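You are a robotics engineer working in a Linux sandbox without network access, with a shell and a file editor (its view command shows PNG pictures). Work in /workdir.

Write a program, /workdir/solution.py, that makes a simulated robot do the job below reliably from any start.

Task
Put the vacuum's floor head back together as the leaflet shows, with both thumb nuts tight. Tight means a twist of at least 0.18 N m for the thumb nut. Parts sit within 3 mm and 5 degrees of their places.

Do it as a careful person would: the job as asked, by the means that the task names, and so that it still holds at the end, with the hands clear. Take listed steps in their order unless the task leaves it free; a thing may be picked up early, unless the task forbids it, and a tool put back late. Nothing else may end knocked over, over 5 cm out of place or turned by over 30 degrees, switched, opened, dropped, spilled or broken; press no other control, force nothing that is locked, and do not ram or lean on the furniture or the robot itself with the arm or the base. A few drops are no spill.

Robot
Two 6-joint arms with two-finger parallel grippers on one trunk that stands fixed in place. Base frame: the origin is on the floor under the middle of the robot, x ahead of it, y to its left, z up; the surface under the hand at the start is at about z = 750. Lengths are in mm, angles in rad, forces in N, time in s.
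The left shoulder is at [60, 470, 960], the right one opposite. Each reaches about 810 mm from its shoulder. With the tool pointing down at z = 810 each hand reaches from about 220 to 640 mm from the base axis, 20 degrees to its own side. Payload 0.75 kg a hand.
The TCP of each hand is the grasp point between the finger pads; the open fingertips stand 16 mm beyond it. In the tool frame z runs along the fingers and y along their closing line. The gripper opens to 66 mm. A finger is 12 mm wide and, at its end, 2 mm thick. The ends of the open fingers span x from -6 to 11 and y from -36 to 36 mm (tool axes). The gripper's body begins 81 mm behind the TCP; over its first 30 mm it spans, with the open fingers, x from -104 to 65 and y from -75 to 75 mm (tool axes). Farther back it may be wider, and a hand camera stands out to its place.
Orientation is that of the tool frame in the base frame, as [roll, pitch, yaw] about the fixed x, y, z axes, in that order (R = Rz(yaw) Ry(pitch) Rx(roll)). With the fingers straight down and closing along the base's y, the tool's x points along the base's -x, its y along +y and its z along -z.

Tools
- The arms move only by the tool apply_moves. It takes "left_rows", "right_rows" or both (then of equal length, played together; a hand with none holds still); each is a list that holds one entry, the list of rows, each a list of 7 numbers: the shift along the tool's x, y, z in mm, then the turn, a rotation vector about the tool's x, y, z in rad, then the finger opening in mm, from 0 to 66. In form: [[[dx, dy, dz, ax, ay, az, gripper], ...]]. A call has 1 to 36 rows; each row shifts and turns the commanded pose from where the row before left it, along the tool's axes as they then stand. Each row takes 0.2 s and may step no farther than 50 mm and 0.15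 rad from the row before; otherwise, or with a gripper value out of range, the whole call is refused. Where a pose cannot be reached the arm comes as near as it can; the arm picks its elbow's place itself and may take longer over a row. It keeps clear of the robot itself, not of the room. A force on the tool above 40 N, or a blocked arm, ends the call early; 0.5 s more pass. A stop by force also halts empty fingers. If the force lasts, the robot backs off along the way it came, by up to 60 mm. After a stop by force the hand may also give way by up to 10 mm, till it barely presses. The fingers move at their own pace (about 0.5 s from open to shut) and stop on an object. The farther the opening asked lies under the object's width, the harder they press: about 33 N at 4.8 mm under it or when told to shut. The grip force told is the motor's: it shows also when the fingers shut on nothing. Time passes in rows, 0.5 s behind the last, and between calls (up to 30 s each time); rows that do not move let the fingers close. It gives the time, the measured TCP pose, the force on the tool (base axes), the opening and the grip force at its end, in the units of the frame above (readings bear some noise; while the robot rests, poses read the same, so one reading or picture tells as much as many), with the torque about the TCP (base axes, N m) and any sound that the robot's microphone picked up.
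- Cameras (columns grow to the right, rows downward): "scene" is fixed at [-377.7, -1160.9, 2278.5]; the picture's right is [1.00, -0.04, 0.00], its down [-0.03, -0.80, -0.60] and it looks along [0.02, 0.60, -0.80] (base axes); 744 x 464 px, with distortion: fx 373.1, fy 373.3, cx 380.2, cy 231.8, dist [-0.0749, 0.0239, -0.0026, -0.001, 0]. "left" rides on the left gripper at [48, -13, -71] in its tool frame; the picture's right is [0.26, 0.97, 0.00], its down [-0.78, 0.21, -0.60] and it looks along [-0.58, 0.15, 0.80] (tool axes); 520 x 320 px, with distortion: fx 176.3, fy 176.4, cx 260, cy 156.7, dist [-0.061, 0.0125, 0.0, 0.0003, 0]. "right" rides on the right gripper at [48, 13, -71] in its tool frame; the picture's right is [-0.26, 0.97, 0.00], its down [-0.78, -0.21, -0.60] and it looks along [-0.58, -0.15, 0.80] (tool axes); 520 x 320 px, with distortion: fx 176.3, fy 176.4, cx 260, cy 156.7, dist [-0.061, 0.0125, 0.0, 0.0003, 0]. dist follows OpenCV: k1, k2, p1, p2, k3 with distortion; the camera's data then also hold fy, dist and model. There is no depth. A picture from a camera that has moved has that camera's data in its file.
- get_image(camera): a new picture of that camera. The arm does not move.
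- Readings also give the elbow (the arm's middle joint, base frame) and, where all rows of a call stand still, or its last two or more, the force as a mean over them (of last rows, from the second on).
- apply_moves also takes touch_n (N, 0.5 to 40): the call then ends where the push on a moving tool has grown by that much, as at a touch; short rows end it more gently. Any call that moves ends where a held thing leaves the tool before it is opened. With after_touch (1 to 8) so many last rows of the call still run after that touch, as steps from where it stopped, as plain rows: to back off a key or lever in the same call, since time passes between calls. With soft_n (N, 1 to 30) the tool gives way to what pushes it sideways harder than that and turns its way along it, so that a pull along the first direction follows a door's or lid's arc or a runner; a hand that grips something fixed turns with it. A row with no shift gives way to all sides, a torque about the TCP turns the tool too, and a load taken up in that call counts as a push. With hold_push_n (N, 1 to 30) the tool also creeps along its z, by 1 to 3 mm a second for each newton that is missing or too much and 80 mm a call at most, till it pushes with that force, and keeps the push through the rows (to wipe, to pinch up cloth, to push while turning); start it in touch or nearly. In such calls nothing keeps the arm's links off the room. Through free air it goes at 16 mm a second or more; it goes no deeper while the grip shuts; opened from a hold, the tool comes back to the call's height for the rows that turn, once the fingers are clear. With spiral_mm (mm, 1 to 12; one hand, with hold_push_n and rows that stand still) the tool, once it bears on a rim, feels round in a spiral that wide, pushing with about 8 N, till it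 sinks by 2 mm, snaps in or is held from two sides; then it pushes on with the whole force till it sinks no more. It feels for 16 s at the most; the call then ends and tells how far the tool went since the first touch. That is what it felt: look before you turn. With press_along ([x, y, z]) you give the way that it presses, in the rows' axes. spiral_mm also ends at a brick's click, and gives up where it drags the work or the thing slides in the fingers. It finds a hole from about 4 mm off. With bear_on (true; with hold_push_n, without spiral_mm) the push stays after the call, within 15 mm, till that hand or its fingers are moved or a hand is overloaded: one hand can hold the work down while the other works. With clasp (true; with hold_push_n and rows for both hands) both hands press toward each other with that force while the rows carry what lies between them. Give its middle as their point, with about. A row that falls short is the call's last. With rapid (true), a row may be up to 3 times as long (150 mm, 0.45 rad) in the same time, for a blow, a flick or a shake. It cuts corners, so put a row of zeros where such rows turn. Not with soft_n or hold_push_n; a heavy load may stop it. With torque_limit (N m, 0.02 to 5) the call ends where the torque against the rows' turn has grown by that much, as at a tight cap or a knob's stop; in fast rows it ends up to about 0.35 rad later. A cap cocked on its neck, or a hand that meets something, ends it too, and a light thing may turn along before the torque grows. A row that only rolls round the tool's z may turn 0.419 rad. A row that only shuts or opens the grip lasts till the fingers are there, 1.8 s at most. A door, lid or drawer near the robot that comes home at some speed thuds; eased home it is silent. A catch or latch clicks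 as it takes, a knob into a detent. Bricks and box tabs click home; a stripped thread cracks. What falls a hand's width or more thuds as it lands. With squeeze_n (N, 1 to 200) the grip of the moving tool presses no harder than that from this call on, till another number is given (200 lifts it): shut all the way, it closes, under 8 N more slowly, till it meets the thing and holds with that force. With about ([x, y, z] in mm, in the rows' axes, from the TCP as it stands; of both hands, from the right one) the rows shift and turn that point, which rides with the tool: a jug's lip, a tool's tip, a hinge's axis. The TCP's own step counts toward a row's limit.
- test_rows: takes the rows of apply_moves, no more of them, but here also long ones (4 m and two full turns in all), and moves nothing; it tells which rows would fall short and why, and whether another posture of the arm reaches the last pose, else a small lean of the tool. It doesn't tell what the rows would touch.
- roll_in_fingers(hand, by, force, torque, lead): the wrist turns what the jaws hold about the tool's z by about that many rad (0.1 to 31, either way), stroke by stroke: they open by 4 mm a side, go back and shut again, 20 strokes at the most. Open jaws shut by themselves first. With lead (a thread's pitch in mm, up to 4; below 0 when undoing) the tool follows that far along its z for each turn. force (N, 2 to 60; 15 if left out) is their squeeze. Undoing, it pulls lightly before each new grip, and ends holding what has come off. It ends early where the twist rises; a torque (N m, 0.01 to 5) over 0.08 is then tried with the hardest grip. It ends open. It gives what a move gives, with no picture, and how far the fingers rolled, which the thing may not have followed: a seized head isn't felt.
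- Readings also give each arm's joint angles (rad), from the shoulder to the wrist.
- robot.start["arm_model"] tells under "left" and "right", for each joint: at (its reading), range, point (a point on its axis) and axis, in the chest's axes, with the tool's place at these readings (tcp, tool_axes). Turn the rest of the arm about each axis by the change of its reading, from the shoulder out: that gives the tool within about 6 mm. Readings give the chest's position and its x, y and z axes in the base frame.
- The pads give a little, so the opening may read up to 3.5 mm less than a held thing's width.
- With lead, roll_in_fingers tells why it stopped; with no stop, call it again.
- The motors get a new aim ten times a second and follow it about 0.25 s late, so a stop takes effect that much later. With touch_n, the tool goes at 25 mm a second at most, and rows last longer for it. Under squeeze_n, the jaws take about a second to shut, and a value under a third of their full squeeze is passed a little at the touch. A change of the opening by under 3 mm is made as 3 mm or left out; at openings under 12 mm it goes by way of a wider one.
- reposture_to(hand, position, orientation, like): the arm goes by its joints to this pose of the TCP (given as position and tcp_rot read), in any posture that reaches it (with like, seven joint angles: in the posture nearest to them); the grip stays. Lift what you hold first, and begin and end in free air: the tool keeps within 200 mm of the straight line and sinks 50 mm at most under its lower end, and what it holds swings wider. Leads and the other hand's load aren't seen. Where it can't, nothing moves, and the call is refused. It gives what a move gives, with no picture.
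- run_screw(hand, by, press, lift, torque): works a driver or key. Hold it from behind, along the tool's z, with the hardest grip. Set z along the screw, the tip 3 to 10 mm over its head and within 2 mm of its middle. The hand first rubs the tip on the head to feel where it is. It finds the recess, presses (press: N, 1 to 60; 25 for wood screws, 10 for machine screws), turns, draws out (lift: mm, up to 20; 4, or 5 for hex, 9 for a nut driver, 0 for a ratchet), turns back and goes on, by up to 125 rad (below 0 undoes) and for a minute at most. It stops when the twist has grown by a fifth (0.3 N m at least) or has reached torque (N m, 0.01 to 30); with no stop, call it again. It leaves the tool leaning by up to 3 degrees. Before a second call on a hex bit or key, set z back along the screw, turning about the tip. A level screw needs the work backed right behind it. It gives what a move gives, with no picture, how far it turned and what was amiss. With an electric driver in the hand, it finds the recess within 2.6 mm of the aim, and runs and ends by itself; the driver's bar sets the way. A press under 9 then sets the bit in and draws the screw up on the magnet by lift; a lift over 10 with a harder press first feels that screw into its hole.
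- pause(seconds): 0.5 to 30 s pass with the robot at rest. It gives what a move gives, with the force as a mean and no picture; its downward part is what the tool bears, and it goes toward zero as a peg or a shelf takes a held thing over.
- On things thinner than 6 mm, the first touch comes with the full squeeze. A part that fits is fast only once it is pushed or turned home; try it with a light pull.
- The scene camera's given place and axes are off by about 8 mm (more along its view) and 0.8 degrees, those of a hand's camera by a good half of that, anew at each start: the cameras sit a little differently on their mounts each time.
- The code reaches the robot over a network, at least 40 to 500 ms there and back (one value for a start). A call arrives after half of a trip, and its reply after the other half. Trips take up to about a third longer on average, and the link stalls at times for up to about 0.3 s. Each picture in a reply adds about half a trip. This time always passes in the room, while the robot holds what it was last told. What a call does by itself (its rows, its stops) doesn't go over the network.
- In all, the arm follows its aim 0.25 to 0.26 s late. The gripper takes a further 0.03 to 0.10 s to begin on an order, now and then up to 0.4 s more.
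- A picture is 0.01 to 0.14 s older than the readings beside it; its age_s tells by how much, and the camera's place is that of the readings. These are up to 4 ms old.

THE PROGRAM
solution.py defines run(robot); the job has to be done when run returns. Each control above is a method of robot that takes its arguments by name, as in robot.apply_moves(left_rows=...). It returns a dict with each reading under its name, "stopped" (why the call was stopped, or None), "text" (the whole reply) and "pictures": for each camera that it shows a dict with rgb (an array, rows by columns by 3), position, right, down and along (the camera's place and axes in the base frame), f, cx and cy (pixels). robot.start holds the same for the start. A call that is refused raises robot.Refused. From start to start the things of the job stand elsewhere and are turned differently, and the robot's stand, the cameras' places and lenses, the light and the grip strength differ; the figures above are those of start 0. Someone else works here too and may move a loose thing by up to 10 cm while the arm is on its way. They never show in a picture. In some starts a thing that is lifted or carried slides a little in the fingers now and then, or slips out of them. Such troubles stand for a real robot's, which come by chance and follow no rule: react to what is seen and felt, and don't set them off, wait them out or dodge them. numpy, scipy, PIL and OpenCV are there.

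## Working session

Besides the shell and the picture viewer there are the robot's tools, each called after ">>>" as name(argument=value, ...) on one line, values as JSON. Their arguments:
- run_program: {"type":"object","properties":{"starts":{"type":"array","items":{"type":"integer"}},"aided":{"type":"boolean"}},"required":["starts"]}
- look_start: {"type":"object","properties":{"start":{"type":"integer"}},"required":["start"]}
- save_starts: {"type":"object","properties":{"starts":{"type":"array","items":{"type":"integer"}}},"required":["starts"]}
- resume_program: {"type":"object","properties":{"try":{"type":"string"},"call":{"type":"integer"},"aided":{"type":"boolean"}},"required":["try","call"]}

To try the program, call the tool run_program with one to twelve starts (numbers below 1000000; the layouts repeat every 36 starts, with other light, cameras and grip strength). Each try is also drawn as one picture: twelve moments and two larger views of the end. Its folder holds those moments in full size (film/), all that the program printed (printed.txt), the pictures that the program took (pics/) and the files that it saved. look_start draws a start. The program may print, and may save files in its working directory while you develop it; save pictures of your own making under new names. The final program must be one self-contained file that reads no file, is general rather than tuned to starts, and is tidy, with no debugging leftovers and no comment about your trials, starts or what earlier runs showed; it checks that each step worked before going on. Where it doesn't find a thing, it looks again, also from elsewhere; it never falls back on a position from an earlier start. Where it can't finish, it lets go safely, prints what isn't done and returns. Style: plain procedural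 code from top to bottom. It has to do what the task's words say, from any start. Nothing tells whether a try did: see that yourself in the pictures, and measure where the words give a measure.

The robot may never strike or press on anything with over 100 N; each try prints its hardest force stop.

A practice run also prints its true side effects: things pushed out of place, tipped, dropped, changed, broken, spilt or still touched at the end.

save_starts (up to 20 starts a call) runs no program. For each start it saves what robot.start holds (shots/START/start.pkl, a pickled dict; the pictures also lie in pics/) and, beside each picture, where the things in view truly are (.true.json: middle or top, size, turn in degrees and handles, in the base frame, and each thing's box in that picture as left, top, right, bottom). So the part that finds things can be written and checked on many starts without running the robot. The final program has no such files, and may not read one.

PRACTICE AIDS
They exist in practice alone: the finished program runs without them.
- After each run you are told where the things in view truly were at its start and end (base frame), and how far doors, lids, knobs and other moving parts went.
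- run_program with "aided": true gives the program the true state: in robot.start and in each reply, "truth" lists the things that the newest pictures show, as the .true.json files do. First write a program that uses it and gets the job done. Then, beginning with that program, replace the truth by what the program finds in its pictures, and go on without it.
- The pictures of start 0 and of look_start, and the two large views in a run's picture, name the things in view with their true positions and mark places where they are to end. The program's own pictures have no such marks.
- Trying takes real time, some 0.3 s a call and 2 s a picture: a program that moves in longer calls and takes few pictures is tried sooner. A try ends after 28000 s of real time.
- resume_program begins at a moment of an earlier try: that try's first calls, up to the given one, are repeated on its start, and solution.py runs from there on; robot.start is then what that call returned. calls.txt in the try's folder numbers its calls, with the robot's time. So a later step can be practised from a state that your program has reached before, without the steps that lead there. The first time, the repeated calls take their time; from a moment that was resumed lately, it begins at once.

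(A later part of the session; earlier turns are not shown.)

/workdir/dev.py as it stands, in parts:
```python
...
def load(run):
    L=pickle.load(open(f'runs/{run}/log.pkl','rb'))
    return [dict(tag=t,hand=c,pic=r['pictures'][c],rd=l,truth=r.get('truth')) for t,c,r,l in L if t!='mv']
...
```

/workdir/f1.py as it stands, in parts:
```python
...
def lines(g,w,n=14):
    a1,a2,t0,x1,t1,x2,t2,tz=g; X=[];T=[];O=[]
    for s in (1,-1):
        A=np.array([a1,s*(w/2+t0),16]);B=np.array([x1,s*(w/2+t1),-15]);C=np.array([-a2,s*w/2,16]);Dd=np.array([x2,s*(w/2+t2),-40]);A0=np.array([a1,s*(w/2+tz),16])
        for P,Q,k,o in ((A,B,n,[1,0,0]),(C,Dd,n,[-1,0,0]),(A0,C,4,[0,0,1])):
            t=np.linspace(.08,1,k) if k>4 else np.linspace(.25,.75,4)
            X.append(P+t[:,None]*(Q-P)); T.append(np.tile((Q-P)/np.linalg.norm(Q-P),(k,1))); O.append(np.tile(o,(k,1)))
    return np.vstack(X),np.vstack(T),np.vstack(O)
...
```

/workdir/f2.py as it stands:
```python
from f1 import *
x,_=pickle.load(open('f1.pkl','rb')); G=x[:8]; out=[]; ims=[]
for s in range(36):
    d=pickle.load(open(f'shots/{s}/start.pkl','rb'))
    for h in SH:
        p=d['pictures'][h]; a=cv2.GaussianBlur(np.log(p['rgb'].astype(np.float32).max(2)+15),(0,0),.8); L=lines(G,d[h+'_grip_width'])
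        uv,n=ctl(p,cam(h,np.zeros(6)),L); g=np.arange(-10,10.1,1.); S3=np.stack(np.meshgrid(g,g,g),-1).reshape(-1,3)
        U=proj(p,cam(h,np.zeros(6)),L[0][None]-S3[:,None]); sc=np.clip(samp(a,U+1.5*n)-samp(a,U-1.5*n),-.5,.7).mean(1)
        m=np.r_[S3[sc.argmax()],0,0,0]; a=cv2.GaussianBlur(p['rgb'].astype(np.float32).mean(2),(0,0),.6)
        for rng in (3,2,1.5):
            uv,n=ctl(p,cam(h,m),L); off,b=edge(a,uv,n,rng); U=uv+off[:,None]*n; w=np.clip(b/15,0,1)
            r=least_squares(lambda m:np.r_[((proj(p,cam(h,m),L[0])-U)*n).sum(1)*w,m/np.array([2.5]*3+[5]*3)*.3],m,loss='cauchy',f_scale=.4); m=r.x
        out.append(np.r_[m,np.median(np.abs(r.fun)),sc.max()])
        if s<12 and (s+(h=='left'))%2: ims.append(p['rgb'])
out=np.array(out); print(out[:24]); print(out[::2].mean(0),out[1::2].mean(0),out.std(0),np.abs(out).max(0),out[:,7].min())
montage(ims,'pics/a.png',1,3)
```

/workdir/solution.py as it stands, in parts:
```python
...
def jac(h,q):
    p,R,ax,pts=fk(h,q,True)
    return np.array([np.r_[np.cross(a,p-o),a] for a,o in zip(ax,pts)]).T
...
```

```bash
cd /workdir && python - <<'E'
import pickle
d=pickle.load(open('shots/0/start.pkl','rb')); print(d['arm_model']['right']['range'],d['arm_model']['left']['range'])
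E
mkdir -p src old && mv m1.py m2.py m3.py cal0.py e1.py e2.py f2.py f3.py old/ 
cat > src/a_geom.py <<'E'
"""Puts the vacuum's floor head together: bearing blocks, brush roller, wheels, sole plate, thumb nuts.

All places are in the board's frame: its origin is the middle of the mat, x points away from the
robot, z up. The hand cameras find themselves from the mat's printed grid, which also calibrates
the arms. Parts are found by colour and measured by fitting their edges. Lengths are in mm.
"""
from types import SimpleNamespace

import cv2
import numpy as np
from scipy.optimize import least_squares
from scipy.spatial import cKDTree
from scipy.spatial.transform import Rotation

S = SimpleNamespace()  # what the program knows as it runs
HANDS = ("left", "right")
SIDE = {"left": 1, "right": -1}
OTHER = {"left": "right", "right": "left"}
X, Y, Z = np.eye(3)


class Trouble(Exception):
    """A step cannot be finished."""


# ---------------------------------------------------------------- poses (4 x 4 matrices)

def turn(vector):
    return cv2.Rodrigues(np.array(vector, float))[0]


def turn_of(R):
    return Rotation.from_matrix(R[:3, :3]).as_rotvec()


def pose(place=(0, 0, 0), R=np.eye(3)):
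    T = np.eye(4)
    T[:3, :3], T[:3, 3] = R[:3, :3], place
    return T


def flat(x, y, z=0, yaw=0):
    return pose((x, y, z), turn(yaw * Z))


def inv(T):
    return pose(-T[:3, :3].T @ T[:3, 3], T[:3, :3].T)


def carry(T, points):
    return np.asarray(points, float) @ T[:3, :3].T + T[:3, 3]


def nudge(T, step):
    """T shifted by step[:3] and turned about its own origin by step[3:], in the outer axes."""
    return pose(T[:3, 3] + step[:3], turn(step[3:]) @ T[:3, :3])


def gap(A, B):
    """The step that nudges A onto B."""
    return np.r_[B[:3, 3] - A[:3, 3], turn_of(B[:3, :3] @ A[:3, :3].T)]


def shifted(T, by):
    return pose(T[:3, 3] + by, T)


def norm(v):
    return np.linalg.norm(v, axis=-1)


def unit(v):
    return v / np.maximum(norm(v), 1e-9)[..., None]


def wrap(angle, period=2 * np.pi):
    return (angle + period / 2) % period - period / 2


def heading(v):
    return np.arctan2(v[1], v[0])


# ---------------------------------------------------------------- the arms

SHOULDER = {hand: np.array([60., 470 * SIDE[hand], 960]) for hand in HANDS}
UPPER_ARM, FOREARM, WRIST = np.array([59.55, 0, 300]), 300., 199.75
TIP = pose((3.5, 0, 16))  # the middle between the fingertips, in the tool's frame
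DOWN = np.diag([-1., 1, -1])
LOWEST = np.array([-2.6, -1.6, .36, -1.9, .25, -3.0])
HIGHEST = np.array([2.6, 1.17, 2.9, 1.9, 2.15, 3.0])
FRICTION = np.array([5., 14, 9, 4, 5, 8]) / 1000  # by how much a moving joint trails its command


def forward(hand, q):
    """The TCP's pose in the base frame at the joint angles q."""
    waist = turn(q[0] * Z)
    forearm = waist @ turn((q[1] + q[2] - np.pi / 2) * Y)
    wrist = SHOULDER[hand] + waist @ turn(q[1] * Y) @ UPPER_ARM + FOREARM * forearm[:, 0]
    R = forearm @ turn(q[3] * X) @ turn(q[4] * Y) @ turn(q[5] * X) @ turn(np.pi / 2 * Y)
    return pose(wrist + WRIST * R[:, 2], R)


def backward(hand, T):
    """The joint angles for a pose of the TCP in the base frame; a stretched arm beyond its reach."""
    d = T[:3, 3] - WRIST * T[:3, 2] - SHOULDER[hand]
    upper, crank = norm(UPPER_ARM), np.arctan2(UPPER_ARM[0], UPPER_ARM[2])
    span = min(norm(d), upper + FOREARM - 1e-3)
    waist = heading(d)
    shoulder = (np.arctan2(norm(d[:2]), d[2]) - crank
                - np.arccos((upper ** 2 + span ** 2 - FOREARM ** 2) / (2 * upper * span)))
    elbow = np.pi + crank - np.arccos((upper ** 2 + FOREARM ** 2 - span ** 2) / (2 * upper * FOREARM))
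    M = (turn(waist * Z) @ turn((shoulder + elbow - np.pi / 2) * Y)).T @ T[:3, :3] @ turn(-np.pi / 2 * Y)
    return np.array([waist, shoulder, elbow, np.arctan2(M[1, 0], -M[2, 0]),
                     np.arccos(np.clip(M[0, 0], -1, 1)), np.arctan2(M[0, 1], M[0, 2])])


# S.cal holds the board's x, y, z and yaw in the base frame, then for each hand the errors of its
# six joint readings and of its camera's mount. S.cov is the covariance of all these.
OFFSETS = {"left": slice(4, 10), "right": slice(16, 22)}
MOUNT = {"left": slice(10, 16), "right": slice(22, 28)}


def tip_at(hand, q=None, cal=None):
    """Where the fingertips truly are over the board when the joints read q."""
    q, cal = S.q[hand] if q is None else q, S.cal if cal is None else cal
    return inv(flat(*cal[:4])) @ forward(hand, q + cal[OFFSETS[hand]]) @ TIP


def joints_for(hand, T):
    return backward(hand, flat(*S.cal[:4]) @ T @ inv(TIP)) - S.cal[OFFSETS[hand]]


def reaches(hand, *poses):
    angles = np.array([joints_for(hand, T) for T in poses])
    both = np.r_[angles, angles + S.cal[OFFSETS[hand]]]
    return bool(np.all(both > LOWEST) and np.all(both < HIGHEST))


def mount(hand, cal=None):
    """The camera's pose in the frame of the fingertips."""
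    return nudge(S.mount[hand], (S.cal if cal is None else cal)[MOUNT[hand]])


def downward(place, yaw=0., lean=(0, 0, 0)):
    """A pose of the fingertips; at yaw 0 they close along y and the camera is on the robot's side."""
    return pose(place, turn(lean) @ turn(yaw * Z) @ DOWN)


def outward(hand, place):
    """The axis about which the tool leans so that its tips reach farther toward place."""
    return np.cross(unit((place - carry(inv(flat(*S.cal[:4])), SHOULDER[hand])) * [1, 1, 0]), Z)


E
cat > src/b_move.py <<'E'
# ---------------------------------------------------------------- moving

def read(reply):
    S.reply = reply
    for hand in HANDS:
        R = Rotation.from_euler("xyz", reply[hand + "_tcp_rot"]).as_matrix()
        S.q[hand] = backward(hand, pose(reply[hand + "_position"], R))
        S.width[hand] = reply[hand + "_grip_width"]


def play(hand, aims, rest=2, **options):
    """Commands the joint angles in aims, a row each. True if the call ran to its end."""
    poses = [forward(hand, q) for q in [S.aim[hand], *aims]]
    steps = [inv(A) @ B for A, B in zip(poses, poses[1:])] + [np.eye(4)] * rest
    rows = [[*map(float, T[:3, 3]), *map(float, turn_of(T)), float(S.grip[hand])] for T in steps]
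    for first in range(0, len(rows), 36):
        reply = S.robot.apply_moves(**{hand + "_rows": [rows[first:first + 36]]}, **options)
        read(reply)
        if reply["stopped"] or "out of reach" in reply["text"]:
            S.aim[hand] = S.q[hand].copy()
            return False
    S.aim[hand] = aims[-1] if len(aims) else S.aim[hand]
    return True


def line(hand, q0, q1, speed):
    """Joint angles, a row apart, that take the wrist along a straight line, easing in and out."""
    A, B = forward(hand, q0), forward(hand, q1)
    wrists = [T[:3, 3] - WRIST * T[:3, 2] for T in (A, B)]
    length = max(norm(B[:3, 3] - A[:3, 3]), norm(wrists[1] - wrists[0]))
    count = int(max(length / (speed * .2), np.abs(q1 - q0).sum() / .4, norm(gap(A, B)[3:]) / .08,
                    abs(q1[5] - q0[5]) / .07)) + 1
    path = []
    for t in np.arange(1, count + 1) / count:
        t -= .4 * np.sin(2 * np.pi * t) / (2 * np.pi)
        axis = unit(A[:3, 2] + t * (B[:3, 2] - A[:3, 2]))
        across = unit(np.cross(axis, A[:3, 0] if abs(axis @ A[:3, 0]) < .9 else A[:3, 1]))
        R = np.c_[across, np.cross(axis, across), axis]
        q = backward(hand, pose(wrists[0] + t * (wrists[1] - wrists[0]) + WRIST * axis, R))
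        path.append(np.r_[q[:5], q0[5] + t * (q1[5] - q0[5])])
    return path


def follow(hand, path, free=True, **options):
    """Takes the joints along path, leading each one by its friction in the way that it moves."""
    lead, at, aims = S.aim[hand] - S.q[hand], S.q[hand], []
    for q in path:
        moves = np.abs(q - at) > .0008
        lead, at = np.where(moves, FRICTION * np.sign(q - at), lead), np.where(moves, q, at)
        aims.append(at + lead)
    done = play(hand, aims, **options)
    if done and free:
        S.aim[hand] = S.q[hand] + lead
    return done


def glide(hand, *poses, speed=140, **options):
    """Moves the fingertips through the poses in straight lines."""
    if not reaches(hand, poses[-1]):
        raise Trouble(f"the {hand} arm cannot reach far enough")
    path = [S.q[hand]]
    for T in poses:
        path += line(hand, path[-1], joints_for(hand, T), speed)
    return follow(hand, path[1:], **options)


def settle(hand, T, within=1.):
    """Corrects the arm's place in free air until the readings agree with T."""
    for _ in range(6):
        miss = gap(tip_at(hand), T)
        if norm(miss[:3]) < within and norm(miss[3:]) < .008 * within:
            break
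        glide(hand, T, speed=40)


def jaws(hand, width, **options):
    S.grip[hand] = width
    play(hand, [], rest=4, **options)
    return S.width[hand]


def raised(hand, T, height):
    """T lifted to at least that height, drawn in toward the shoulder as far as the reach needs."""
    T = shifted(T, Z * max(0, height - T[2, 3]))
    for _ in range(30):
        if reaches(hand, T):
            break
        T = shifted(T, 4 * np.cross(outward(hand, T[:3, 3]), Z))
    return T


def travel(hand, T, height=85):
    """Takes the fingertips to T over everything that stands on the board."""
    if S.out != hand:
        park(OTHER[hand])
        S.out = hand
    now = tip_at(hand)
    stops = [raised(hand, P, height) for P in (now, T) if P[2, 3] < height - 5]
    if norm(gap(now, T)[:2]) < 25 and norm(gap(now, T)[3:]) < .3:
        stops = []
    if not glide(hand, *stops, T):
        raise Trouble(f"the {hand} arm was stopped on its way")


def park(hand):
    """Takes a hand out of the other's way, over its own end of the board."""
    now = tip_at(hand)
    T = inv(flat(*S.cal[:4])) @ downward((330, 400 * SIDE[hand], 960))
    if norm(gap(now, T)[:3]) > 40:
        glide(hand, raised(hand, now, 110), T)


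E
cat > src/c_cam.py <<'E'
# ---------------------------------------------------------------- the hand cameras

def project(view, points, cam=None):
    """The pixels at which points are seen."""
    cam = view.cam if cam is None else cam
    p = (points - cam[:3, 3]) @ cam[:3, :3]
    x, y = p[..., 0] / np.maximum(p[..., 2], .01), p[..., 1] / np.maximum(p[..., 2], .01)
    k, r2 = view.dist, np.minimum(x * x + y * y, 5)
    radial = 1 + r2 * (k[0] + r2 * (k[1] + r2 * k[4]))
    x, y = np.clip(x, -20, 20), np.clip(y, -20, 20)
    u = x * radial + 2 * k[2] * x * y + k[3] * (r2 + 2 * np.minimum(x * x, 5))
    v = y * radial + 2 * k[3] * x * y + k[2] * (r2 + 2 * np.minimum(y * y, 5))
    return np.stack([view.K[0, 2] + view.K[0, 0] * u, view.K[1, 2] + view.K[1, 1] * v], -1)


def rays(view, pixels):
    """The directions of pixels in the camera's axes, with z = 1."""
    xy = cv2.undistortPointsIter(np.array(pixels, float).reshape(-1, 1, 2), view.K, view.dist,
                                 None, None, (3, 20, 1e-6)).reshape(-1, 2)
    return np.c_[xy, np.ones(len(xy))]


def sample(image, pixels, outside=None):
    """The image's values at any array of pixels."""
    row = np.asarray(pixels, np.float32).reshape(-1, 2)
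    padded = np.r_[row, np.zeros((256 - len(row) % 256, 2), np.float32)].reshape(-1, 256, 2)
    border = dict(borderMode=cv2.BORDER_REPLICATE) if outside is None else dict(borderValue=outside)
    values = cv2.remap(image, padded, None, cv2.INTER_LINEAR, **border)
    return values.reshape(-1, *image.shape[2:])[:len(row)].reshape(*np.shape(pixels)[:-1], *image.shape[2:])


def outline(view, bodies, cam=None):
    """A picture that is 1 where any of the convex bodies, each given by its corners, is seen."""
    cam = view.cam if cam is None else cam
    image = np.zeros(view.rgb.shape[:2], np.uint8)
    for corners in bodies:
        i, j = np.triu_indices(len(corners), 1)
        t = np.linspace(0, 1, 9 if len(corners) < 30 else 3)[:, None, None]
        points = (corners[i] + t * (corners[j] - corners[i])).reshape(-1, 3)
        points = points[(points - cam[:3, 3]) @ cam[:3, 2] > 3]
        if len(points):
            hull = cv2.convexHull(np.round(project(view, points, cam) * 8).astype(np.int32))
            cv2.fillConvexPoly(image, hull, 1, shift=3)
    return image


# One finger about the middle of its tip, y outward: a wedge and the knuckle below the camera.
FINGER = [np.array([(-4.5, 0, 0), (5, 0, 0), (-4.5, 2, 0), (5, 2, 0), (-29, 7, -66), (-29, 28, -66),
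                    (16, 26, -56), (15, 5, -52), (16, 9, -91), (-24, 9, -91), (16, 30, -91)], float),
          np.array([(16 + 8.5 * np.cos(a), y, -67 + 8.5 * np.sin(a))
                    for a in np.arange(10) * np.pi / 5 for y in (7, 27)])]
# Its three straight edges against the background, each with a direction that leaves the finger.
FINGER_EDGES = [((5.1, 2.1, 0), (11.2, 15.5, -31), X, 14), ((-4.5, 0, 0), (-25.35, 5.7, -56), -X, 14),
                ((2.7, 0, 0), (-2.1, 0, 0), Z, 4)]


def fingers(width):
    return [(corners + [0, width / 2, 0]) * [1, side, 1] for side in (1, -1) for corners in FINGER]


def find_mount(hand, views):
    """Measures how the camera sits on its mount from the open fingers in its pictures."""
    grey = cv2.GaussianBlur(np.mean([v.rgb.mean(2) for v in views], 0).astype(np.float32), (0, 0), .7)
    points, along, away = [], [], []
    for side in (1, -1):
        for a, b, out, count in FINGER_EDGES:
            a, b = [(np.array(p) + [0, S.width[hand] / 2, 0]) * [1, side, 1] for p in (a, b)]
            points += [a + t * (b - a) for t in np.linspace(.08, 1, count)]
            along, away = along + [unit(b - a)] * count, away + [out] * count
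    points, view = np.array(points), views[0]

    def seen(error, shift=0):
        return project(view, points + shift, nudge(S.mount[hand], error))

    error = np.zeros(6)
    normal = unit((seen(error, .2 * np.array(along)) - seen(error))[:, ::-1] * [1, -1])
    normal *= np.sign(((seen(error, .2 * np.array(away)) - seen(error)) * normal).sum(1))[:, None]
    shifts = np.mgrid[-15:16, -15:16, -15:16].reshape(3, -1).T
    pixels, shade = seen(error, -shifts[:, None]), np.log(grey + 15)
    contrast = sample(shade, pixels + 1.5 * normal) - sample(shade, pixels - 1.5 * normal)
    error[:3] = shifts[np.clip(contrast, -.5, .7).mean(1).argmax()]
    spread = np.array([4, 4, 4, .006, .006, .006])
    for reach in (3, 2, 1.5):
        steps = np.arange(-reach - 1, reach + 1.01, .125)
        profile = sample(grey, seen(error)[:, None] + steps[:, None] * normal[:, None])
        rise = profile[:, 16:] - profile[:, :-16]
        found = seen(error) + steps[8 + rise.argmax(1), None] * normal
        weight = np.clip(rise.max(1) / 15, 0, 1) / .4
        fit = least_squares(lambda e: np.r_[((seen(e) - found) * normal).sum(1) * weight, e / spread],
                            error, x_scale=spread, loss="cauchy")
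        error = fit.x
    part = MOUNT[hand]
    S.cal[part], S.cov[part], S.cov[:, part] = error, 0, 0
    S.cov[part, part] = np.linalg.inv(fit.jac.T @ fit.jac + np.diag(spread ** -2.) / 2)


def grid_marks(view):
    """Points on thin light lines: their rays, and the normals of the planes in which the lines lie."""
    rgb = cv2.GaussianBlur(view.rgb, (0, 0), 1.1)
    g = np.log(rgb.mean(2) + 20)
    gx, gy = cv2.Sobel(g, -1, 1, 0, ksize=1) / 2, cv2.Sobel(g, -1, 0, 1, ksize=1) / 2
    xx, yy = cv2.Sobel(g, -1, 2, 0, ksize=1), cv2.Sobel(g, -1, 0, 2, ksize=1)
    xy = cv2.Sobel(g, -1, 1, 1, ksize=3) / 4
    ridge = np.hypot((xx - yy) / 2, xy) - (xx + yy) / 2
    angle = np.arctan2(2 * xy, xx - yy) / 2 + np.pi / 2
    off = (gx * np.cos(angle) + gy * np.sin(angle)) / np.maximum(ridge, 1e-6)
    ok = (ridge > .003) & (np.abs(off) < .6) & (rgb[..., 2] > .75 * rgb[..., 0]) & (rgb.mean(2) > 18)
    ok &= view.free > 0
    across = np.c_[np.cos(angle[ok]), np.sin(angle[ok])]
    p = np.argwhere(ok)[:, ::-1] + off[ok][:, None] * across
    one, two = sample(g, p + 4 * across), sample(g, p - 4 * across)
    height = sample(g, p) - (one + two) / 2
    ok = (np.abs(one - two) < .15) & (height > .01) & (height < .45)
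    p, across = p[ok], across[ok]
    if len(p) < 30:
        return np.zeros((0, 3)), np.zeros((0, 3))
    distance, j = cKDTree(p).query(p, 24, distance_upper_bound=8)
    j = np.minimum(j, len(p) - 1)
    d = p[j] - p[:, None]
    mates = (np.isfinite(distance) & (np.abs((across[j] * across[:, None]).sum(2)) > .9)
             & (np.abs((d * across[:, None]).sum(2)) < 1 + .25 * np.minimum(distance, 8)))[..., None]
    count = mates.sum(1, keepdims=True)
    d = (d - (d * mates).sum(1, keepdims=True) / count) * mates
    spread, axes = np.linalg.eigh(np.einsum("nki,nkj->nij", d, d) / count)
    ok = (count.ravel() >= 10) & (spread[:, 0] < .12) & (spread[:, 1] > 10)
    if not ok.any():
        return np.zeros((0, 3)), np.zeros((0, 3))
    ray = rays(view, p[ok])
    return ray, unit(np.cross(ray, rays(view, p[ok] + axes[ok][:, :, 1])))


def fit_grid(view, cam, rough):
    """The camera's pose by the 50 mm grid near the guess cam, and its information matrix; or None."""
    ray, plane = grid_marks(view)
    place, R = cam[:3, 3].copy(), cam[:3, :3]
    steep = unit(ray) @ R[2] < -.35
    ray, plane = ray[steep], plane[steep]
    if len(ray) < 60:
        return None
    for scale in (.12, .08, .05, .04, .03, .02, .02) if rough else (None,):
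        normal = plane @ R.T
        axis = (np.abs(normal[:, 1]) < np.abs(normal[:, 0])).astype(int)
        miss = (normal * np.eye(3)[axis]).sum(1)
        if scale:
            J = np.cross(normal, np.eye(3)[axis])
            JW = J.T / (1 + (miss / scale) ** 2) ** 2
            R = turn(-np.linalg.solve(JW @ J + .3 * np.eye(3), JW @ miss)) @ R
    ray, axis = ray[np.abs(miss) < .06], axis[np.abs(miss) < .06]
    along, across = np.eye(3)[axis], np.eye(3)[1 - axis]
    if rough:
        d = ray @ R.T
        slope, heights = -(d * across).sum(1) / d[:, 2], place[2] + np.arange(-45, 45, .5)
        waves = np.exp(2j * np.pi * heights[:, None] * slope / 50) / (1 + slope ** 2) @ across[:, :2]
        best = np.abs(waves).sum(1).argmax()
        place = np.r_[place[:2] + wrap(-np.angle(waves[best]) * 25 / np.pi - place[:2], 50), heights[best]]
    floor = np.diag([.01] * 3 + [1000] * 3)
    for scale in (5, 3, 2, 1.5, 1, .7, .5, .5, .5):
        d = ray @ R.T
        hit = place - d * place[2] / d[:, 2:]
        normal = np.cross(hit - across * wrap(hit, 50) - place, along)
        size = norm((normal @ R)[:, :2]) / view.K[0, 0]
        miss = (normal * d).sum(1) / size
        J = np.c_[np.cross(d, along), np.cross(d, normal)] / size[:, None]
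        JW = J.T / (1 + (miss / scale) ** 2) ** 2
        step = -np.linalg.solve(JW @ J + floor, JW @ miss)
        place, R = place + step[:3], turn(step[3:]) @ R
    good = (np.abs(miss) < .8).sum()
    return (pose(place, R), JW @ J + floor / 100) if good >= max(60, .45 * len(miss)) else None


def camera_at(hand, q, cal):
    return tip_at(hand, q, cal) @ mount(hand, cal)


def camera_slopes(hand, q, cal):
    """How the camera's pose changes with each number of the calibration."""
    cam, J = camera_at(hand, q, cal), np.zeros((6, len(cal)))
    for i in np.r_[0:4, OFFSETS[hand], MOUNT[hand]]:
        J[:, i] = gap(cam, camera_at(hand, q, cal + 1e-4 * np.eye(len(cal))[i])) / 1e-4
    return J


def learn(view, cam, information):
    """Updates the calibration (a Kalman filter) with one measured pose of a camera."""
    noise = np.linalg.inv(information) + np.diag([.1 ** 2] * 3 + [.0004 ** 2] * 3)
    cal = S.cal
    for _ in range(3):
        J = camera_slopes(view.hand, view.q, cal)
        gain = S.cov @ J.T @ np.linalg.inv(J @ S.cov @ J.T + noise)
        cal = S.cal + gain @ (gap(camera_at(view.hand, view.q, cal), cam) + J @ (cal - S.cal))
    S.cal, S.cov = cal, S.cov - gain @ J @ S.cov
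    S.cov = (S.cov + S.cov.T) / 2


def loosen_board(by):
    """Lets the calibration expect that the board has moved by about so much."""
    S.cov[:4, :4] += np.diag([by, by, 0, by / 400]) ** 2


def camera_of(picture):
    u, _, v = np.linalg.svd(np.array([picture["right"], picture["down"], picture["along"]]).T)
    return pose(picture["position"], u @ v)


def photograph(hand):
    picture = S.robot.get_image(camera=hand)["pictures"][hand]
    K = np.array([[picture["f"], 0, picture["cx"]], [0, picture.get("fy", picture["f"]), picture["cy"]], [0, 0, 1]])
    q = backward(hand, camera_of(picture) @ inv(TIP @ S.mount[hand]))
    return SimpleNamespace(hand=hand, q=q, K=K, dist=np.array(picture.get("dist", [0] * 5), float),
                           rgb=picture["rgb"].astype(np.float32), width=S.width[hand])


def mask_fingers(view):
    covered = cv2.dilate(outline(view, fingers(view.width), mount(view.hand)), np.ones((5, 5), np.uint8))
    view.free = np.pad(1 - covered[3:-3, 3:-3], 3).astype(np.float32)


def look(hand):
    """Takes a picture and finds where over the board the camera was."""
    view = photograph(hand)
    mask_fingers(view)
    joints, moved = OFFSETS[hand], np.minimum(np.abs(view.q - S.looked[hand]), .5)
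    S.cov[joints, joints] += np.diag(.0005 ** 2 + (.002 * moved) ** 2)
    S.looked[hand] = view.q
    loosen_board(.15)
    guess, J = camera_at(hand, view.q, S.cal), camera_slopes(hand, view.q, S.cal)
    doubt = np.sqrt(np.trace((J @ S.cov @ J.T)[:3, :3]))
    found = fit_grid(view, guess, rough=doubt > 3)
    if found is None and doubt <= 3:
        found = fit_grid(view, guess, rough=True)
    if found is not None:
        miss = gap(guess, found[0])
        if miss @ np.linalg.solve(J @ S.cov @ J.T + np.linalg.inv(found[1]), miss) > 40:
            loosen_board(norm(miss[:2]))
        learn(view, *found)
    view.located = found is not None
    view.cam = camera_at(hand, view.q, S.cal)
    view.tip = view.cam @ inv(mount(hand))
    return view


def vantage(hand, place, distance, yaw=0., pixel_row=-.5, tilt=0.):
    """The pose from which the camera sees place over the fingertips, as steeply as the arm can."""
    eye = mount(hand) @ pose(distance * unit(np.array([0, pixel_row, 1])))
    for lean in np.radians(np.arange(0, 50, 4)):
        T = downward((0, 0, 0), yaw, (lean + tilt) * outward(hand, np.array(place, float)))
        T = shifted(T, place - (T @ eye)[:3, 3])
        if reaches(hand, T):
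            return T
    return None


E
cat > src/d_find.py <<'E'
# ---------------------------------------------------------------- finding the board

def find_board(hand):
    """Finds the grid, and by the red housing which of its crossings is the board's middle."""
    views = []
    for x, y, yaw in ((420, 170, 0), (440, 130, .5), (440, 220, -.4), (480, 200, 1.2), (380, 120, -.8)):
        travel(hand, inv(flat(*S.cal[:4])) @ downward((x, y * SIDE[hand], 975), yaw * SIDE[hand], -.25 * Y))
        views.append(photograph(hand))
        if len(views) < 2:
            continue
        find_mount(hand, views)
        for view in views:
            mask_fingers(view)
            found = fit_grid(view, camera_at(hand, view.q, S.cal), rough=True)
            if found is None:
                continue
            view.cam = found[0]
            red = (view.rgb[..., 0] > 2 * view.rgb[..., 1:].max(2) + 10).astype(np.float32)
            points = np.mgrid[-130:71:5, -165:166:5, 33:34].reshape(3, -1).T
            inside = (np.abs(points[:, 0] + 30) < 60) & (np.abs(points[:, 1]) < 125)
            cells = 50 * np.mgrid[-4:5, -4:5, 0:1].reshape(3, -1).T
            pixels = project(view, points + cells[:, None])
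            scores = (sample(view.free, pixels, 0) * (2 * sample(red, pixels) - 1)) @ np.where(inside, 1, -1)
            scores += sample(view.free * red, pixels, 0) @ inside - sample(view.free * (1 - red), pixels, 0) @ ~inside
            second, best = np.sort(scores)[-2:]
            if best > 400 and best - second > 100:
                learn(view, shifted(found[0], -cells[scores.argmax()]), found[1])
                S.looked[hand] = view.q
                return
    raise Trouble("the board with the housing was not found")


def survey(hand):
    """Pictures of one hand's half of the board, from above."""
    side, views = SIDE[hand], []
    for x, y, yaw in ((170, 230, 0), (70, 230, 0), (-50, 230, 0), (-170, 230, 0),
                      (0, 420, -1.57), (0, 300, -1.57), (0, 170, -1.57), (0, 40, -1.57)):
        T = vantage(hand, (x, y * side, 0), 290, yaw * side)
        if T is not None:
            travel(hand, T)
            views.append(look(hand))
    return views


def begin(robot):
    S.robot, S.out = robot, None
    S.q, S.width, S.grip = {}, {}, {hand: 66 for hand in HANDS}
    read(robot.start)
    S.aim, S.looked = dict(S.q), dict(S.q)
    S.mount = {hand: inv(forward(hand, S.q[hand]) @ TIP) @ camera_of(robot.start["pictures"][hand]) for hand in HANDS}
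    S.cal = np.r_[520, 0, 759, np.zeros(25)]
    S.cov = np.diag(np.r_[150, 150, 2, .05, np.tile([.025] * 6 + [4] * 3 + [.006] * 3, 2)] ** 2)


E
cat > src/hook.py <<'E'
# ---- dev only
import pickle, time, traceback, os
np.set_printoptions(precision=2, suppress=True, linewidth=220)
LOG=[]
class Spy:
    def __init__(s,r): s.r=r; s.start=r.start; s.Refused=r.Refused; s.n=0; LOG.append(('start',{},r.start))
    def __getattr__(s,name):
        def f(**kw):
            out=getattr(s.r,name)(**kw); s.n+=1; LOG.append((name,kw,out))
            if name!='get_image':
                ex=' | '.join(l for l in out['text'].split('\n') if not l.startswith(('left_','right_','chest','clock','stops so far')) and 'joints allow' not in l)
                if ex: print(f'   [{s.n}] {name}:',ex[:VERB])
            return out
        return f
VERB=260
KEEP={}
def dump():
    pickle.dump(LOG,open('log.pkl','wb')); pickle.dump(KEEP,open('keep.pkl','wb'))
def truth(cam='scene'):
    r=S.robot.get_image(camera=cam); T=r.get('truth') or []
    return T['things'] if isinstance(T,dict) else T
E
cat > x1.py <<'E'
def run(robot):
    begin(Spy(robot))
    try:
        V=[]
        for h in HANDS:
            find_board(h); print(h,S.cal[:4],S.cal[OFFSETS[h]]*1000,S.cal[MOUNT[h]][:3])
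            V+=survey(h); print(h,S.cal[:4],S.cal[OFFSETS[h]]*1000,S.cal[MOUNT[h]][:3],[int(v.located) for v in V])
        KEEP['views']=[{**v.__dict__,'rgb':v.rgb.astype(np.uint8),'free':v.free.astype(np.uint8)} for v in V]; KEEP['cal']=S.cal; KEEP['mount']=S.mount
        if MOTION:
          rng=np.random.default_rng(1)
          for h in HANDS:
            for k in range(4):
                T=downward((rng.uniform(-150,-60),SIDE[h]*rng.uniform(60,300),60),rng.uniform(-1,1))
                travel(h,T); print('travel',gap(tip_at(h),T)*[1,1,1,1e3,1e3,1e3],(joints_for(h,T)-S.q[h])*1000)
                for i in range(4):
                    glide(h,T,speed=40); print('   fix',gap(tip_at(h),T)*[1,1,1,1e3,1e3,1e3],(joints_for(h,T)-S.q[h])*1000)
                a=tip_at(h); v=look(h); print('   look',v.located,gap(a,v.tip)*[1,1,1,1e3,1e3,1e3])
                T=shifted(v.tip,-12*Z); glide(h,T,speed=40); print('   down',gap(tip_at(h),T)*[1,1,1,1e3,1e3,1e3],(joints_for(h,T)-S.q[h])*1000)
    except Exception: traceback.print_exc(file=__import__('sys').stdout)
    dump()
MOTION=1
E
cat > mk <<'E'
#!/bin/bash
cd /workdir; cat src/[a-z]_*.py > sol.py; cat sol.py src/hook.py "$@" > solution.py; python -c "import solution"
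E
chmod +x mk; ./mk x1.py
```

```text
[[-3.05433, 3.05433], [-1.81514, 1.22173], [0.0, 0.0], [0.03491, 3.10669], [-3.05433, 3.05433], [-1.8326, 2.19911], [-3.05433, 3.05433]] [[-3.05433, 3.05433], [-1.81514, 1.22173], [0.0, 0.0], [0.03491, 3.10669], [-3.05433, 3.05433], [-1.8326, 2.19911], [-3.05433, 3.05433]]
```

>>> run_program(starts=[0], aided=true)

```text
start 0: the program ran to its end; ended at 193 s after 100 calls; force stops 0; side effects: none; picture: runs/011_start0/film.png
truly, at the start (base frame, mm): bearing block middle [371.0, 345.0, 777.0], turned 52.0 degrees; small wheel middle [303.0, -333.0, 779.0], turned -46.0 degrees; bearing block middle [304.0, 74.0, 777.0], turned 138.0 degrees; small wheel middle [625.0, -118.0, 779.0], turned 130.0 degrees; brush roller middle [575.0, 250.0, 775.0], turned -178.0 degrees; sole plate middle [530.0, -295.0, 774.0], turned -90.0 degrees; thumb nut middle [343.0, -408.0, 765.0], turned -4.0 degrees; thumb nut middle [422.0, -162.0, 765.0], turned 165.0 degrees; floor head housing middle [484.0, 0.0, 781.0], turned -90.0 degrees; vacuum repair board middle [485.0, 0.0, 764.0], turned -90.0 degrees
truly, at the end (base frame, mm): bearing block middle [371.0, 345.0, 777.0], turned 52.0 degrees; small wheel middle [303.0, -333.0, 779.0], turned -46.0 degrees; bearing block middle [304.0, 74.0, 777.0], turned 138.0 degrees; small wheel middle [625.0, -118.0, 779.0], turned 130.0 degrees; brush roller middle [575.0, 250.0, 775.0], turned -178.0 degrees; sole plate middle [530.0, -295.0, 774.0], turned -90.0 degrees; thumb nut middle [343.0, -408.0, 765.0], turned -4.0 degrees; thumb nut middle [422.0, -162.0, 765.0], turned 165.0 degrees; floor head housing middle [484.0, 0.0, 781.0], turned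 -90.0 degrees; vacuum repair board middle [485.0, 0.0, 764.0], turned -90.0 degrees; floor head leaflet middle [798.0, -95.0, 883.0], turned -86.0 degrees
-1.8   0.12  3.27 -2.78  4.61 14.15] [  0.21 -10.19   1.81  -6.87  10.19  -9.32]
   look True [-0.06  0.01 -0.08  0.16  1.69 -0.3 ]
   down [ 0.88 -1.55 -1.67 -3.88 -6.2   1.6 ] [ -2.32   4.14   0.74   1.35 -12.11  -4.91]
travel [-2.94  0.19  3.92  7.28  2.3   1.27] [  0.89 -15.57   8.47   9.55   4.64  -6.64]
   fix [ 1.76  0.41 -3.49 -0.9  -5.51  3.86] [  0.42   9.64  -0.53  -5.18 -13.02  -0.12]
   fix [-1.    0.28  3.47  4.04  5.61 -9.81] [-1.65 -8.05 -1.96  8.73 12.15  2.42]
   fix [-0.73 -0.96 -4.48 -6.02 -5.14 17.66] [  3.72   6.46   8.86 -10.25 -15.9   -7.41]
   fix [  0.76   0.71   3.73   4.71   2.83 -17.75] [-2.93 -5.94 -6.65  7.27 12.11 10.03]
   look True [ 0.68  0.4  -0.43  1.69  0.07 -1.44]
   down [ 1.05  0.81  0.97  1.15 -1.59 -1.23] [ 0.09 -0.05 -4.37  0.    2.46  1.31]
travel [-3.03  0.55  2.46  3.79  0.31 15.69] [  4.36 -10.25   9.64   2.97  -2.12 -12.67]
   fix [-0.73  0.15 -0.97 -2.03  4.98 -8.47] [ 0.2   3.56 -2.85  2.83  4.04  7.39]
   fix [ 0.07 -0.2  -0.43  5.25 -5.5   5.59] [  0.04  -4.72  10.15  -1.01 -12.98  -5.1 ]
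   fix [-0.26  1.18 -0.47  0.53  5.8  -1.34] [-0.19  5.25 -7.79  5.4   5.83 -1.31]
   fix [ 0.91 -0.45 -0.02  1.48 -7.09 -3.49] [-0.04 -3.13  5.72 -5.03 -8.26  5.69]
   look True [ 0.93 -0.32  0.52  3.13  1.96  1.24]
   down [ 0.36 -0.46  1.21 -6.54  3.54 -0.79] [-0.53  2.42 -9.08 -1.71 13.95  1.2 ]
travel [-1.75 -0.15 -1.52  2.55  5.29 -3.3 ] [ 0.03  0.01  5.94  6.69 -4.56 -0.17]
   fix [ 1.94 -1.03  1.21 -2.38 -5.15  1.24] [-2.12 -1.8  -1.62 -6.47  1.98  0.06]
   fix [-2.07  1.61 -3.55  9.2  -1.5  -0.46] [  3.52   0.95  12.07   5.48 -21.06   1.17]
   fix [ 1.62 -0.47  3.56 -6.33  4.25  8.61] [ -3.04   0.22 -14.36  -0.82  21.73 -11.21]
   fix [-0.67  1.36 -1.    1.47 -3.25 -8.62] [ 3.72  1.49  1.22 -1.82 -5.93 13.29]
   look True [-0.1  -0.11 -0.2  -2.77  1.12  0.76]
   down [-0.95 -0.84 -0.18  1.2  -0.61  8.45] [ 0.38 -3.91  7.77  0.29 -5.17 -8.23]
travel [ 0.52  0.55  0.78 -2.48  1.04 -7.67] [ 0.5   1.94 -6.54 -1.26  7.09  8.91]
   fix [-1.24 -1.94 -1.4   0.14 -2.71  7.95] [ -0.14  -4.48  13.41  -2.25 -10.92  -6.79]
   fix [-0.48 -0.49 -1.73 -7.01  6.74 -9.56] [-0.    7.11 -5.   -0.21  7.61  9.68]
   fix [ 0.25  1.89  2.12 12.22 -3.54 11.35] [ -0.26  -6.59   2.39   7.37  -7.03 -15.92]
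   fix [  0.96  -2.47  -1.92 -17.83   0.61  -7.2 ] [  0.41   8.33  -6.33 -15.12  11.02  16.54]
   look True [-0.16 -0.07 -0.28 -2.83 -0.11 -2.21]
   down [-0.27  0.64  1.39 11.34  4.13  4.07] [ -4.09  -4.98   2.89  13.97  -3.03 -16.72]
```

```bash
cd /workdir && head -40 runs/011_start0/printed.txt
```

```text
left [485.78   7.48 758.71   0.  ] [-0.77 -2.65  3.18 47.46 17.69 12.26] [-5.22 -3.41  3.27]
left [492.3    9.74 757.75   0.02] [ 5.4   2.29  0.22 46.83 17.36  0.28] [-5.08 -3.53  3.48] [1, 1, 1, 1, 1, 1, 1, 1]
right [481.31  -0.45 757.67  -0.  ] [ -2.18  -3.6    8.22   2.26  33.09 -23.82] [ 0.44  3.11 -0.04]
right [479.8   -0.71 758.11  -0.  ] [ -9.28   2.47  -7.51  13.53  54.97 -30.58] [1.31 2.57 0.46] [1, 1, 1, 1, 1, 1, 1, 1, 1, 1, 1, 1, 1, 1, 1, 1]
travel [-2.28  0.44  3.75 -7.3   0.89 11.32] [  2.04 -15.39   8.56  -9.02   3.97  -3.33]
   fix [  1.9    1.2   -2.15   4.3   -2.6  -18.73] [ 2.28  7.31 -2.41  6.63 -4.97 16.7 ]
   fix [-3.15  0.65  1.71 -2.15  6.84 13.4 ] [ 0.47 -8.79  6.83 -6.98  6.85 -8.33]
   fix [ 2.42 -1.27 -2.38  2.35 -5.47 -9.83] [-2.63 10.17 -6.07  6.27 -7.68  3.11]
   fix [-2.13  0.18  1.08 -4.84  4.12  7.23] [ 1.27 -6.62  6.03 -8.28  1.76 -0.51]
   look True [ 0.21 -0.71 -0.66  0.06 -0.44 -3.12]
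   down [ 2.21 -1.13  0.84 -0.52 -3.33  4.75] [-0.34  2.47 -8.07  1.65  2.49 -6.21]
travel [ -3.3   -0.13   1.91  -2.42   0.59 -11.2 ] [ -3.86 -11.02  13.11  -2.42  -3.32   8.42]
   fix [-0.67 -1.81 -0.28 -0.92 -2.45  4.84] [-4.03  1.07 -0.95  1.09 -2.54 -9.35]
   fix [-0.76 -0.3   0.04  1.17  3.96 -5.87] [-0.73  1.37 -2.63 -2.08  4.95  6.08]
   fix [ 2.2   0.37 -0.31 -3.94 -8.83  6.48] [  2.28  -1.57   3.87   3.47 -11.46  -5.73]
   fix [-1.41  0.02 -1.34  2.5   6.65 -1.89] [-0.75  3.3  -0.97 -3.04  4.24  2.51]
   look True [ 0.46  0.17 -0.1   0.78 -0.3  -1.53]
   down [-0.17 -1.07  1.01 -5.5   2.58 -0.2 ] [ 0.7  -1.02 -1.91 -6.6   1.06  4.03]
travel [ 2.57  0.38  0.86  5.4  -8.71 -9.38] [-0.32  1.58 -6.33 11.38  1.85  3.32]
   fix [-2.07 -0.81 -0.82 -6.63  4.61 10.53] [-0.48 -2.19  7.14 -9.24 -5.88 -6.42]
   fix [ -0.6    1.38  -0.51   7.19   1.72 -10.28] [-0.63  0.77  0.57  4.86  4.74  7.2 ]
   fix [ 0.42 -1.85 -0.92 -6.07 -0.49 11.56] [-0.35  3.19 -2.18 -4.88 -5.38 -9.48]
   fix [-1.19  3.49  0.6   8.69 -3.15 -9.54] [-0.11 -8.12 12.23  9.9  -0.66  4.49]
   look True [ 0.12  0.14  0.21 -1.41 -0.27 -2.44]
   down [ 1.94 -1.5  -0.09 -2.52 -3.02  7.89] [ 0.33  4.61 -8.12  0.16 -0.49 -7.65]
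travel [ 0.15 -0.22  0.1  -0.25 10.52  3.16] [ 3.96  4.82 -8.04 -9.36 11.15  7.1 ]
   fix [ 0.87  1.37 -0.9   4.04 -4.94 -6.47] [ 0.69  0.85  2.55  8.37 -4.63  1.6 ]
   fix [-1.23  0.39  0.8   1.05  6.34  6.04] [ 0.62 -1.8  -0.62 -4.34  7.98 -2.51]
   fix [  1.69  -0.06  -2.21   1.85  -2.87 -10.49] [ 0.82  7.88 -2.77  4.35 -6.13  8.43]
   fix [-1.8   0.12  3.27 -2.78  4.61 14.15] [  0.21 -10.19   1.81  -6.87  10.19  -9.32]
   look True [-0.06  0.01 -0.08  0.16  1.69 -0.3 ]
   down [ 0.88 -1.55 -1.67 -3.88 -6.2   1.6 ] [ -2.32   4.14   0.74   1.35 -12.11  -4.91]
travel [-2.94  0.19  3.92  7.28  2.3   1.27] [  0.89 -15.57   8.47   9.55   4.64  -6.64]
   fix [ 1.76  0.41 -3.49 -0.9  -5.51  3.86] [  0.42   9.64  -0.53  -5.18 -13.02  -0.12]
   fix [-1.    0.28  3.47  4.04  5.61 -9.81] [-1.65 -8.05 -1.96  8.73 12.15  2.42]
   fix [-0.73 -0.96 -4.48 -6.02 -5.14 17.66] [  3.72   6.46   8.86 -10.25 -15.9   -7.41]
   fix [  0.76   0.71   3.73   4.71   2.83 -17.75] [-2.93 -5.94 -6.65  7.27 12.11 10.03]
   look True [ 0.68  0.4  -0.43  1.69  0.07 -1.44]
   down [ 1.05  0.81  0.97  1.15 -1.59 -1.23] [ 0.09 -0.05 -4.37  0.    2.46  1.31]
travel [-3.03  0.55  2.46  3.79  0.31 15.69] [  4.36 -10.25   9.64   2.97  -2.12 -12.67]
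```

```bash
cd /workdir && cat > x2.py <<'E'
def run(robot):
    begin(Spy(robot)); R=KEEP['R']=[]
    h='right'
    travel(h,inv(flat(*S.cal[:4]))@downward((400,-130,850),0.3))
    def step(d,tag,rest=0,n=1):
        play(h,[S.aim[h]+d*(i+1)/n for i in range(n)],rest=rest); r=S.reply
        a=r[h+'_joint angles']; R.append((tag,S.aim[h].copy(),S.q[h].copy(),np.array([a[0],a[1],a[3],a[4],a[5],a[6]]),r['clock']))
    sg=np.array([1,-1,1,1,1,1])
    for s,n in ((1,20),(-1,30),(1,30)):
        for i in range(n): step(s*sg*.002,'A')
    for i in range(6): step(0*sg,'C')
    for s,n in ((-1,10),(1,10),(-1,10),(1,10)):
        for i in range(n): step(s*sg*.006,'B')
    for k in range(8):
        step((-1)**(k+1)*sg*.04,'D',n=1); step(0*sg,'D0')
    for k in range(8):
        step((-1)**(k+1)*sg*.04,'E',n=6); step(0*sg,'E0')
    dump()
E
./mk x2.py
cat > plot.py <<'E'
import numpy as np, cv2
def plot(series,w=500,h=300,title=''):
    im=np.full((h,w,3),255,np.uint8); A=np.vstack([np.c_[x,y] for x,y,*_ in series]); lo,hi=A.min(0),A.max(0); hi=np.maximum(hi,lo+1e-6)
    f=lambda x,y:np.c_[35+(np.asarray(x)-lo[0])/(hi[0]-lo[0])*(w-45),h-20-(np.asarray(y)-lo[1])/(hi[1]-lo[1])*(h-35)].astype(np.int32)
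    for a in (0,1):
        st=10**np.floor(np.log10((hi[a]-lo[a])/2)); st*= 2 if (hi[a]-lo[a])/st>10 else 1
        for v in np.arange(np.ceil(lo[a]/st)*st,hi[a],st):
            P=f([v,v],[lo[1],hi[1]]) if a==0 else f([lo[0],hi[0]],[v,v]); cv2.polylines(im,[P],False,(220,220,220)); cv2.putText(im,'%g'%round(v,4),(int(P[0,0])-8,h-5) if a==0 else (0,int(P[0,1])+3),0,.35,(0,0,0))
    cols=[(0,0,220),(200,0,0),(0,150,0),(0,140,255),(160,0,160),(100,100,0)]
    for k,(x,y,*o) in enumerate(series):
        P=f(x,y)
        if not o: cv2.polylines(im,[P],False,cols[k%6],1,cv2.LINE_AA)
        for p in P: cv2.circle(im,tuple(p.tolist()),2 if o else 1,cols[k%6],-1)
    cv2.putText(im,title,(40,12),0,.45,(0,0,0)); return im
def sheet(ims,nc,out='pics/a.png'):
    while len(ims)%nc: ims.append(ims[0]*0+255)
    cv2.imwrite(out,np.vstack([np.hstack(ims[i:i+nc]) for i in range(0,len(ims),nc)]))
E
```

```text
(no output)
```

>>> run_program(starts=[0])

```text
start 0: the program ran to its end; ended at 198 s after 160 calls; force stops 0; side effects: none; picture: runs/012_start0/film.png
truly, at the start (base frame, mm): bearing block middle [371.0, 345.0, 777.0], turned 52.0 degrees; small wheel middle [303.0, -333.0, 779.0], turned -46.0 degrees; bearing block middle [304.0, 74.0, 777.0], turned 138.0 degrees; small wheel middle [625.0, -118.0, 779.0], turned 130.0 degrees; brush roller middle [575.0, 250.0, 775.0], turned -178.0 degrees; sole plate middle [530.0, -295.0, 774.0], turned -90.0 degrees; thumb nut middle [343.0, -408.0, 765.0], turned -4.0 degrees; thumb nut middle [422.0, -162.0, 765.0], turned 165.0 degrees; floor head housing middle [484.0, 0.0, 781.0], turned -90.0 degrees; vacuum repair board middle [485.0, 0.0, 764.0], turned -90.0 degrees
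truly, at the end (base frame, mm): bearing block middle [371.0, 345.0, 777.0], turned 52.0 degrees; small wheel middle [303.0, -333.0, 779.0], turned -46.0 degrees; bearing block middle [304.0, 74.0, 777.0], turned 138.0 degrees; small wheel middle [625.0, -118.0, 779.0], turned 130.0 degrees; brush roller middle [575.0, 250.0, 775.0], turned -178.0 degrees; sole plate middle [530.0, -295.0, 774.0], turned -90.0 degrees; thumb nut middle [343.0, -408.0, 765.0], turned -4.0 degrees; thumb nut middle [422.0, -162.0, 765.0], turned 165.0 degrees; floor head housing middle [484.0, 0.0, 781.0], turned -90.0 degrees; vacuum repair board middle [485.0, 0.0, 764.0], turned -90.0 degrees; floor head leaflet middle [798.0, -95.0, 883.0], turned -86.0 degrees
```

```bash
cd /workdir && cat > t2.py <<'E'
from plot import *; import pickle,sys
R=pickle.load(open(f'runs/{sys.argv[1]}/keep.pkl','rb'))['R']; A=np.array([r[1] for r in R])*1000; Q=np.array([r[2] for r in R])*1000; J=np.array([r[3] for r in R])*1000
t=np.arange(len(R))
sheet([plot([(t,A[:,j]-A[0,j]),(t,Q[:,j]-A[0,j]),(t,A[:,j]-Q[:,j])],780,330,f'joint {j}: command(red) read(blue) lead(green)') for j in range(6)],2)
print((J-Q).std(0),np.diff([r[4] for r in R])[:10])
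E
python t2.py 012_start0
```

```text
[0.60999005 0.7311661  1.09760723 0.88089701 1.10842024 1.01528968] [1.1 1.2 1.1 1.1 1.2 1.2 1.1 1.1 1.2 1.3]
```

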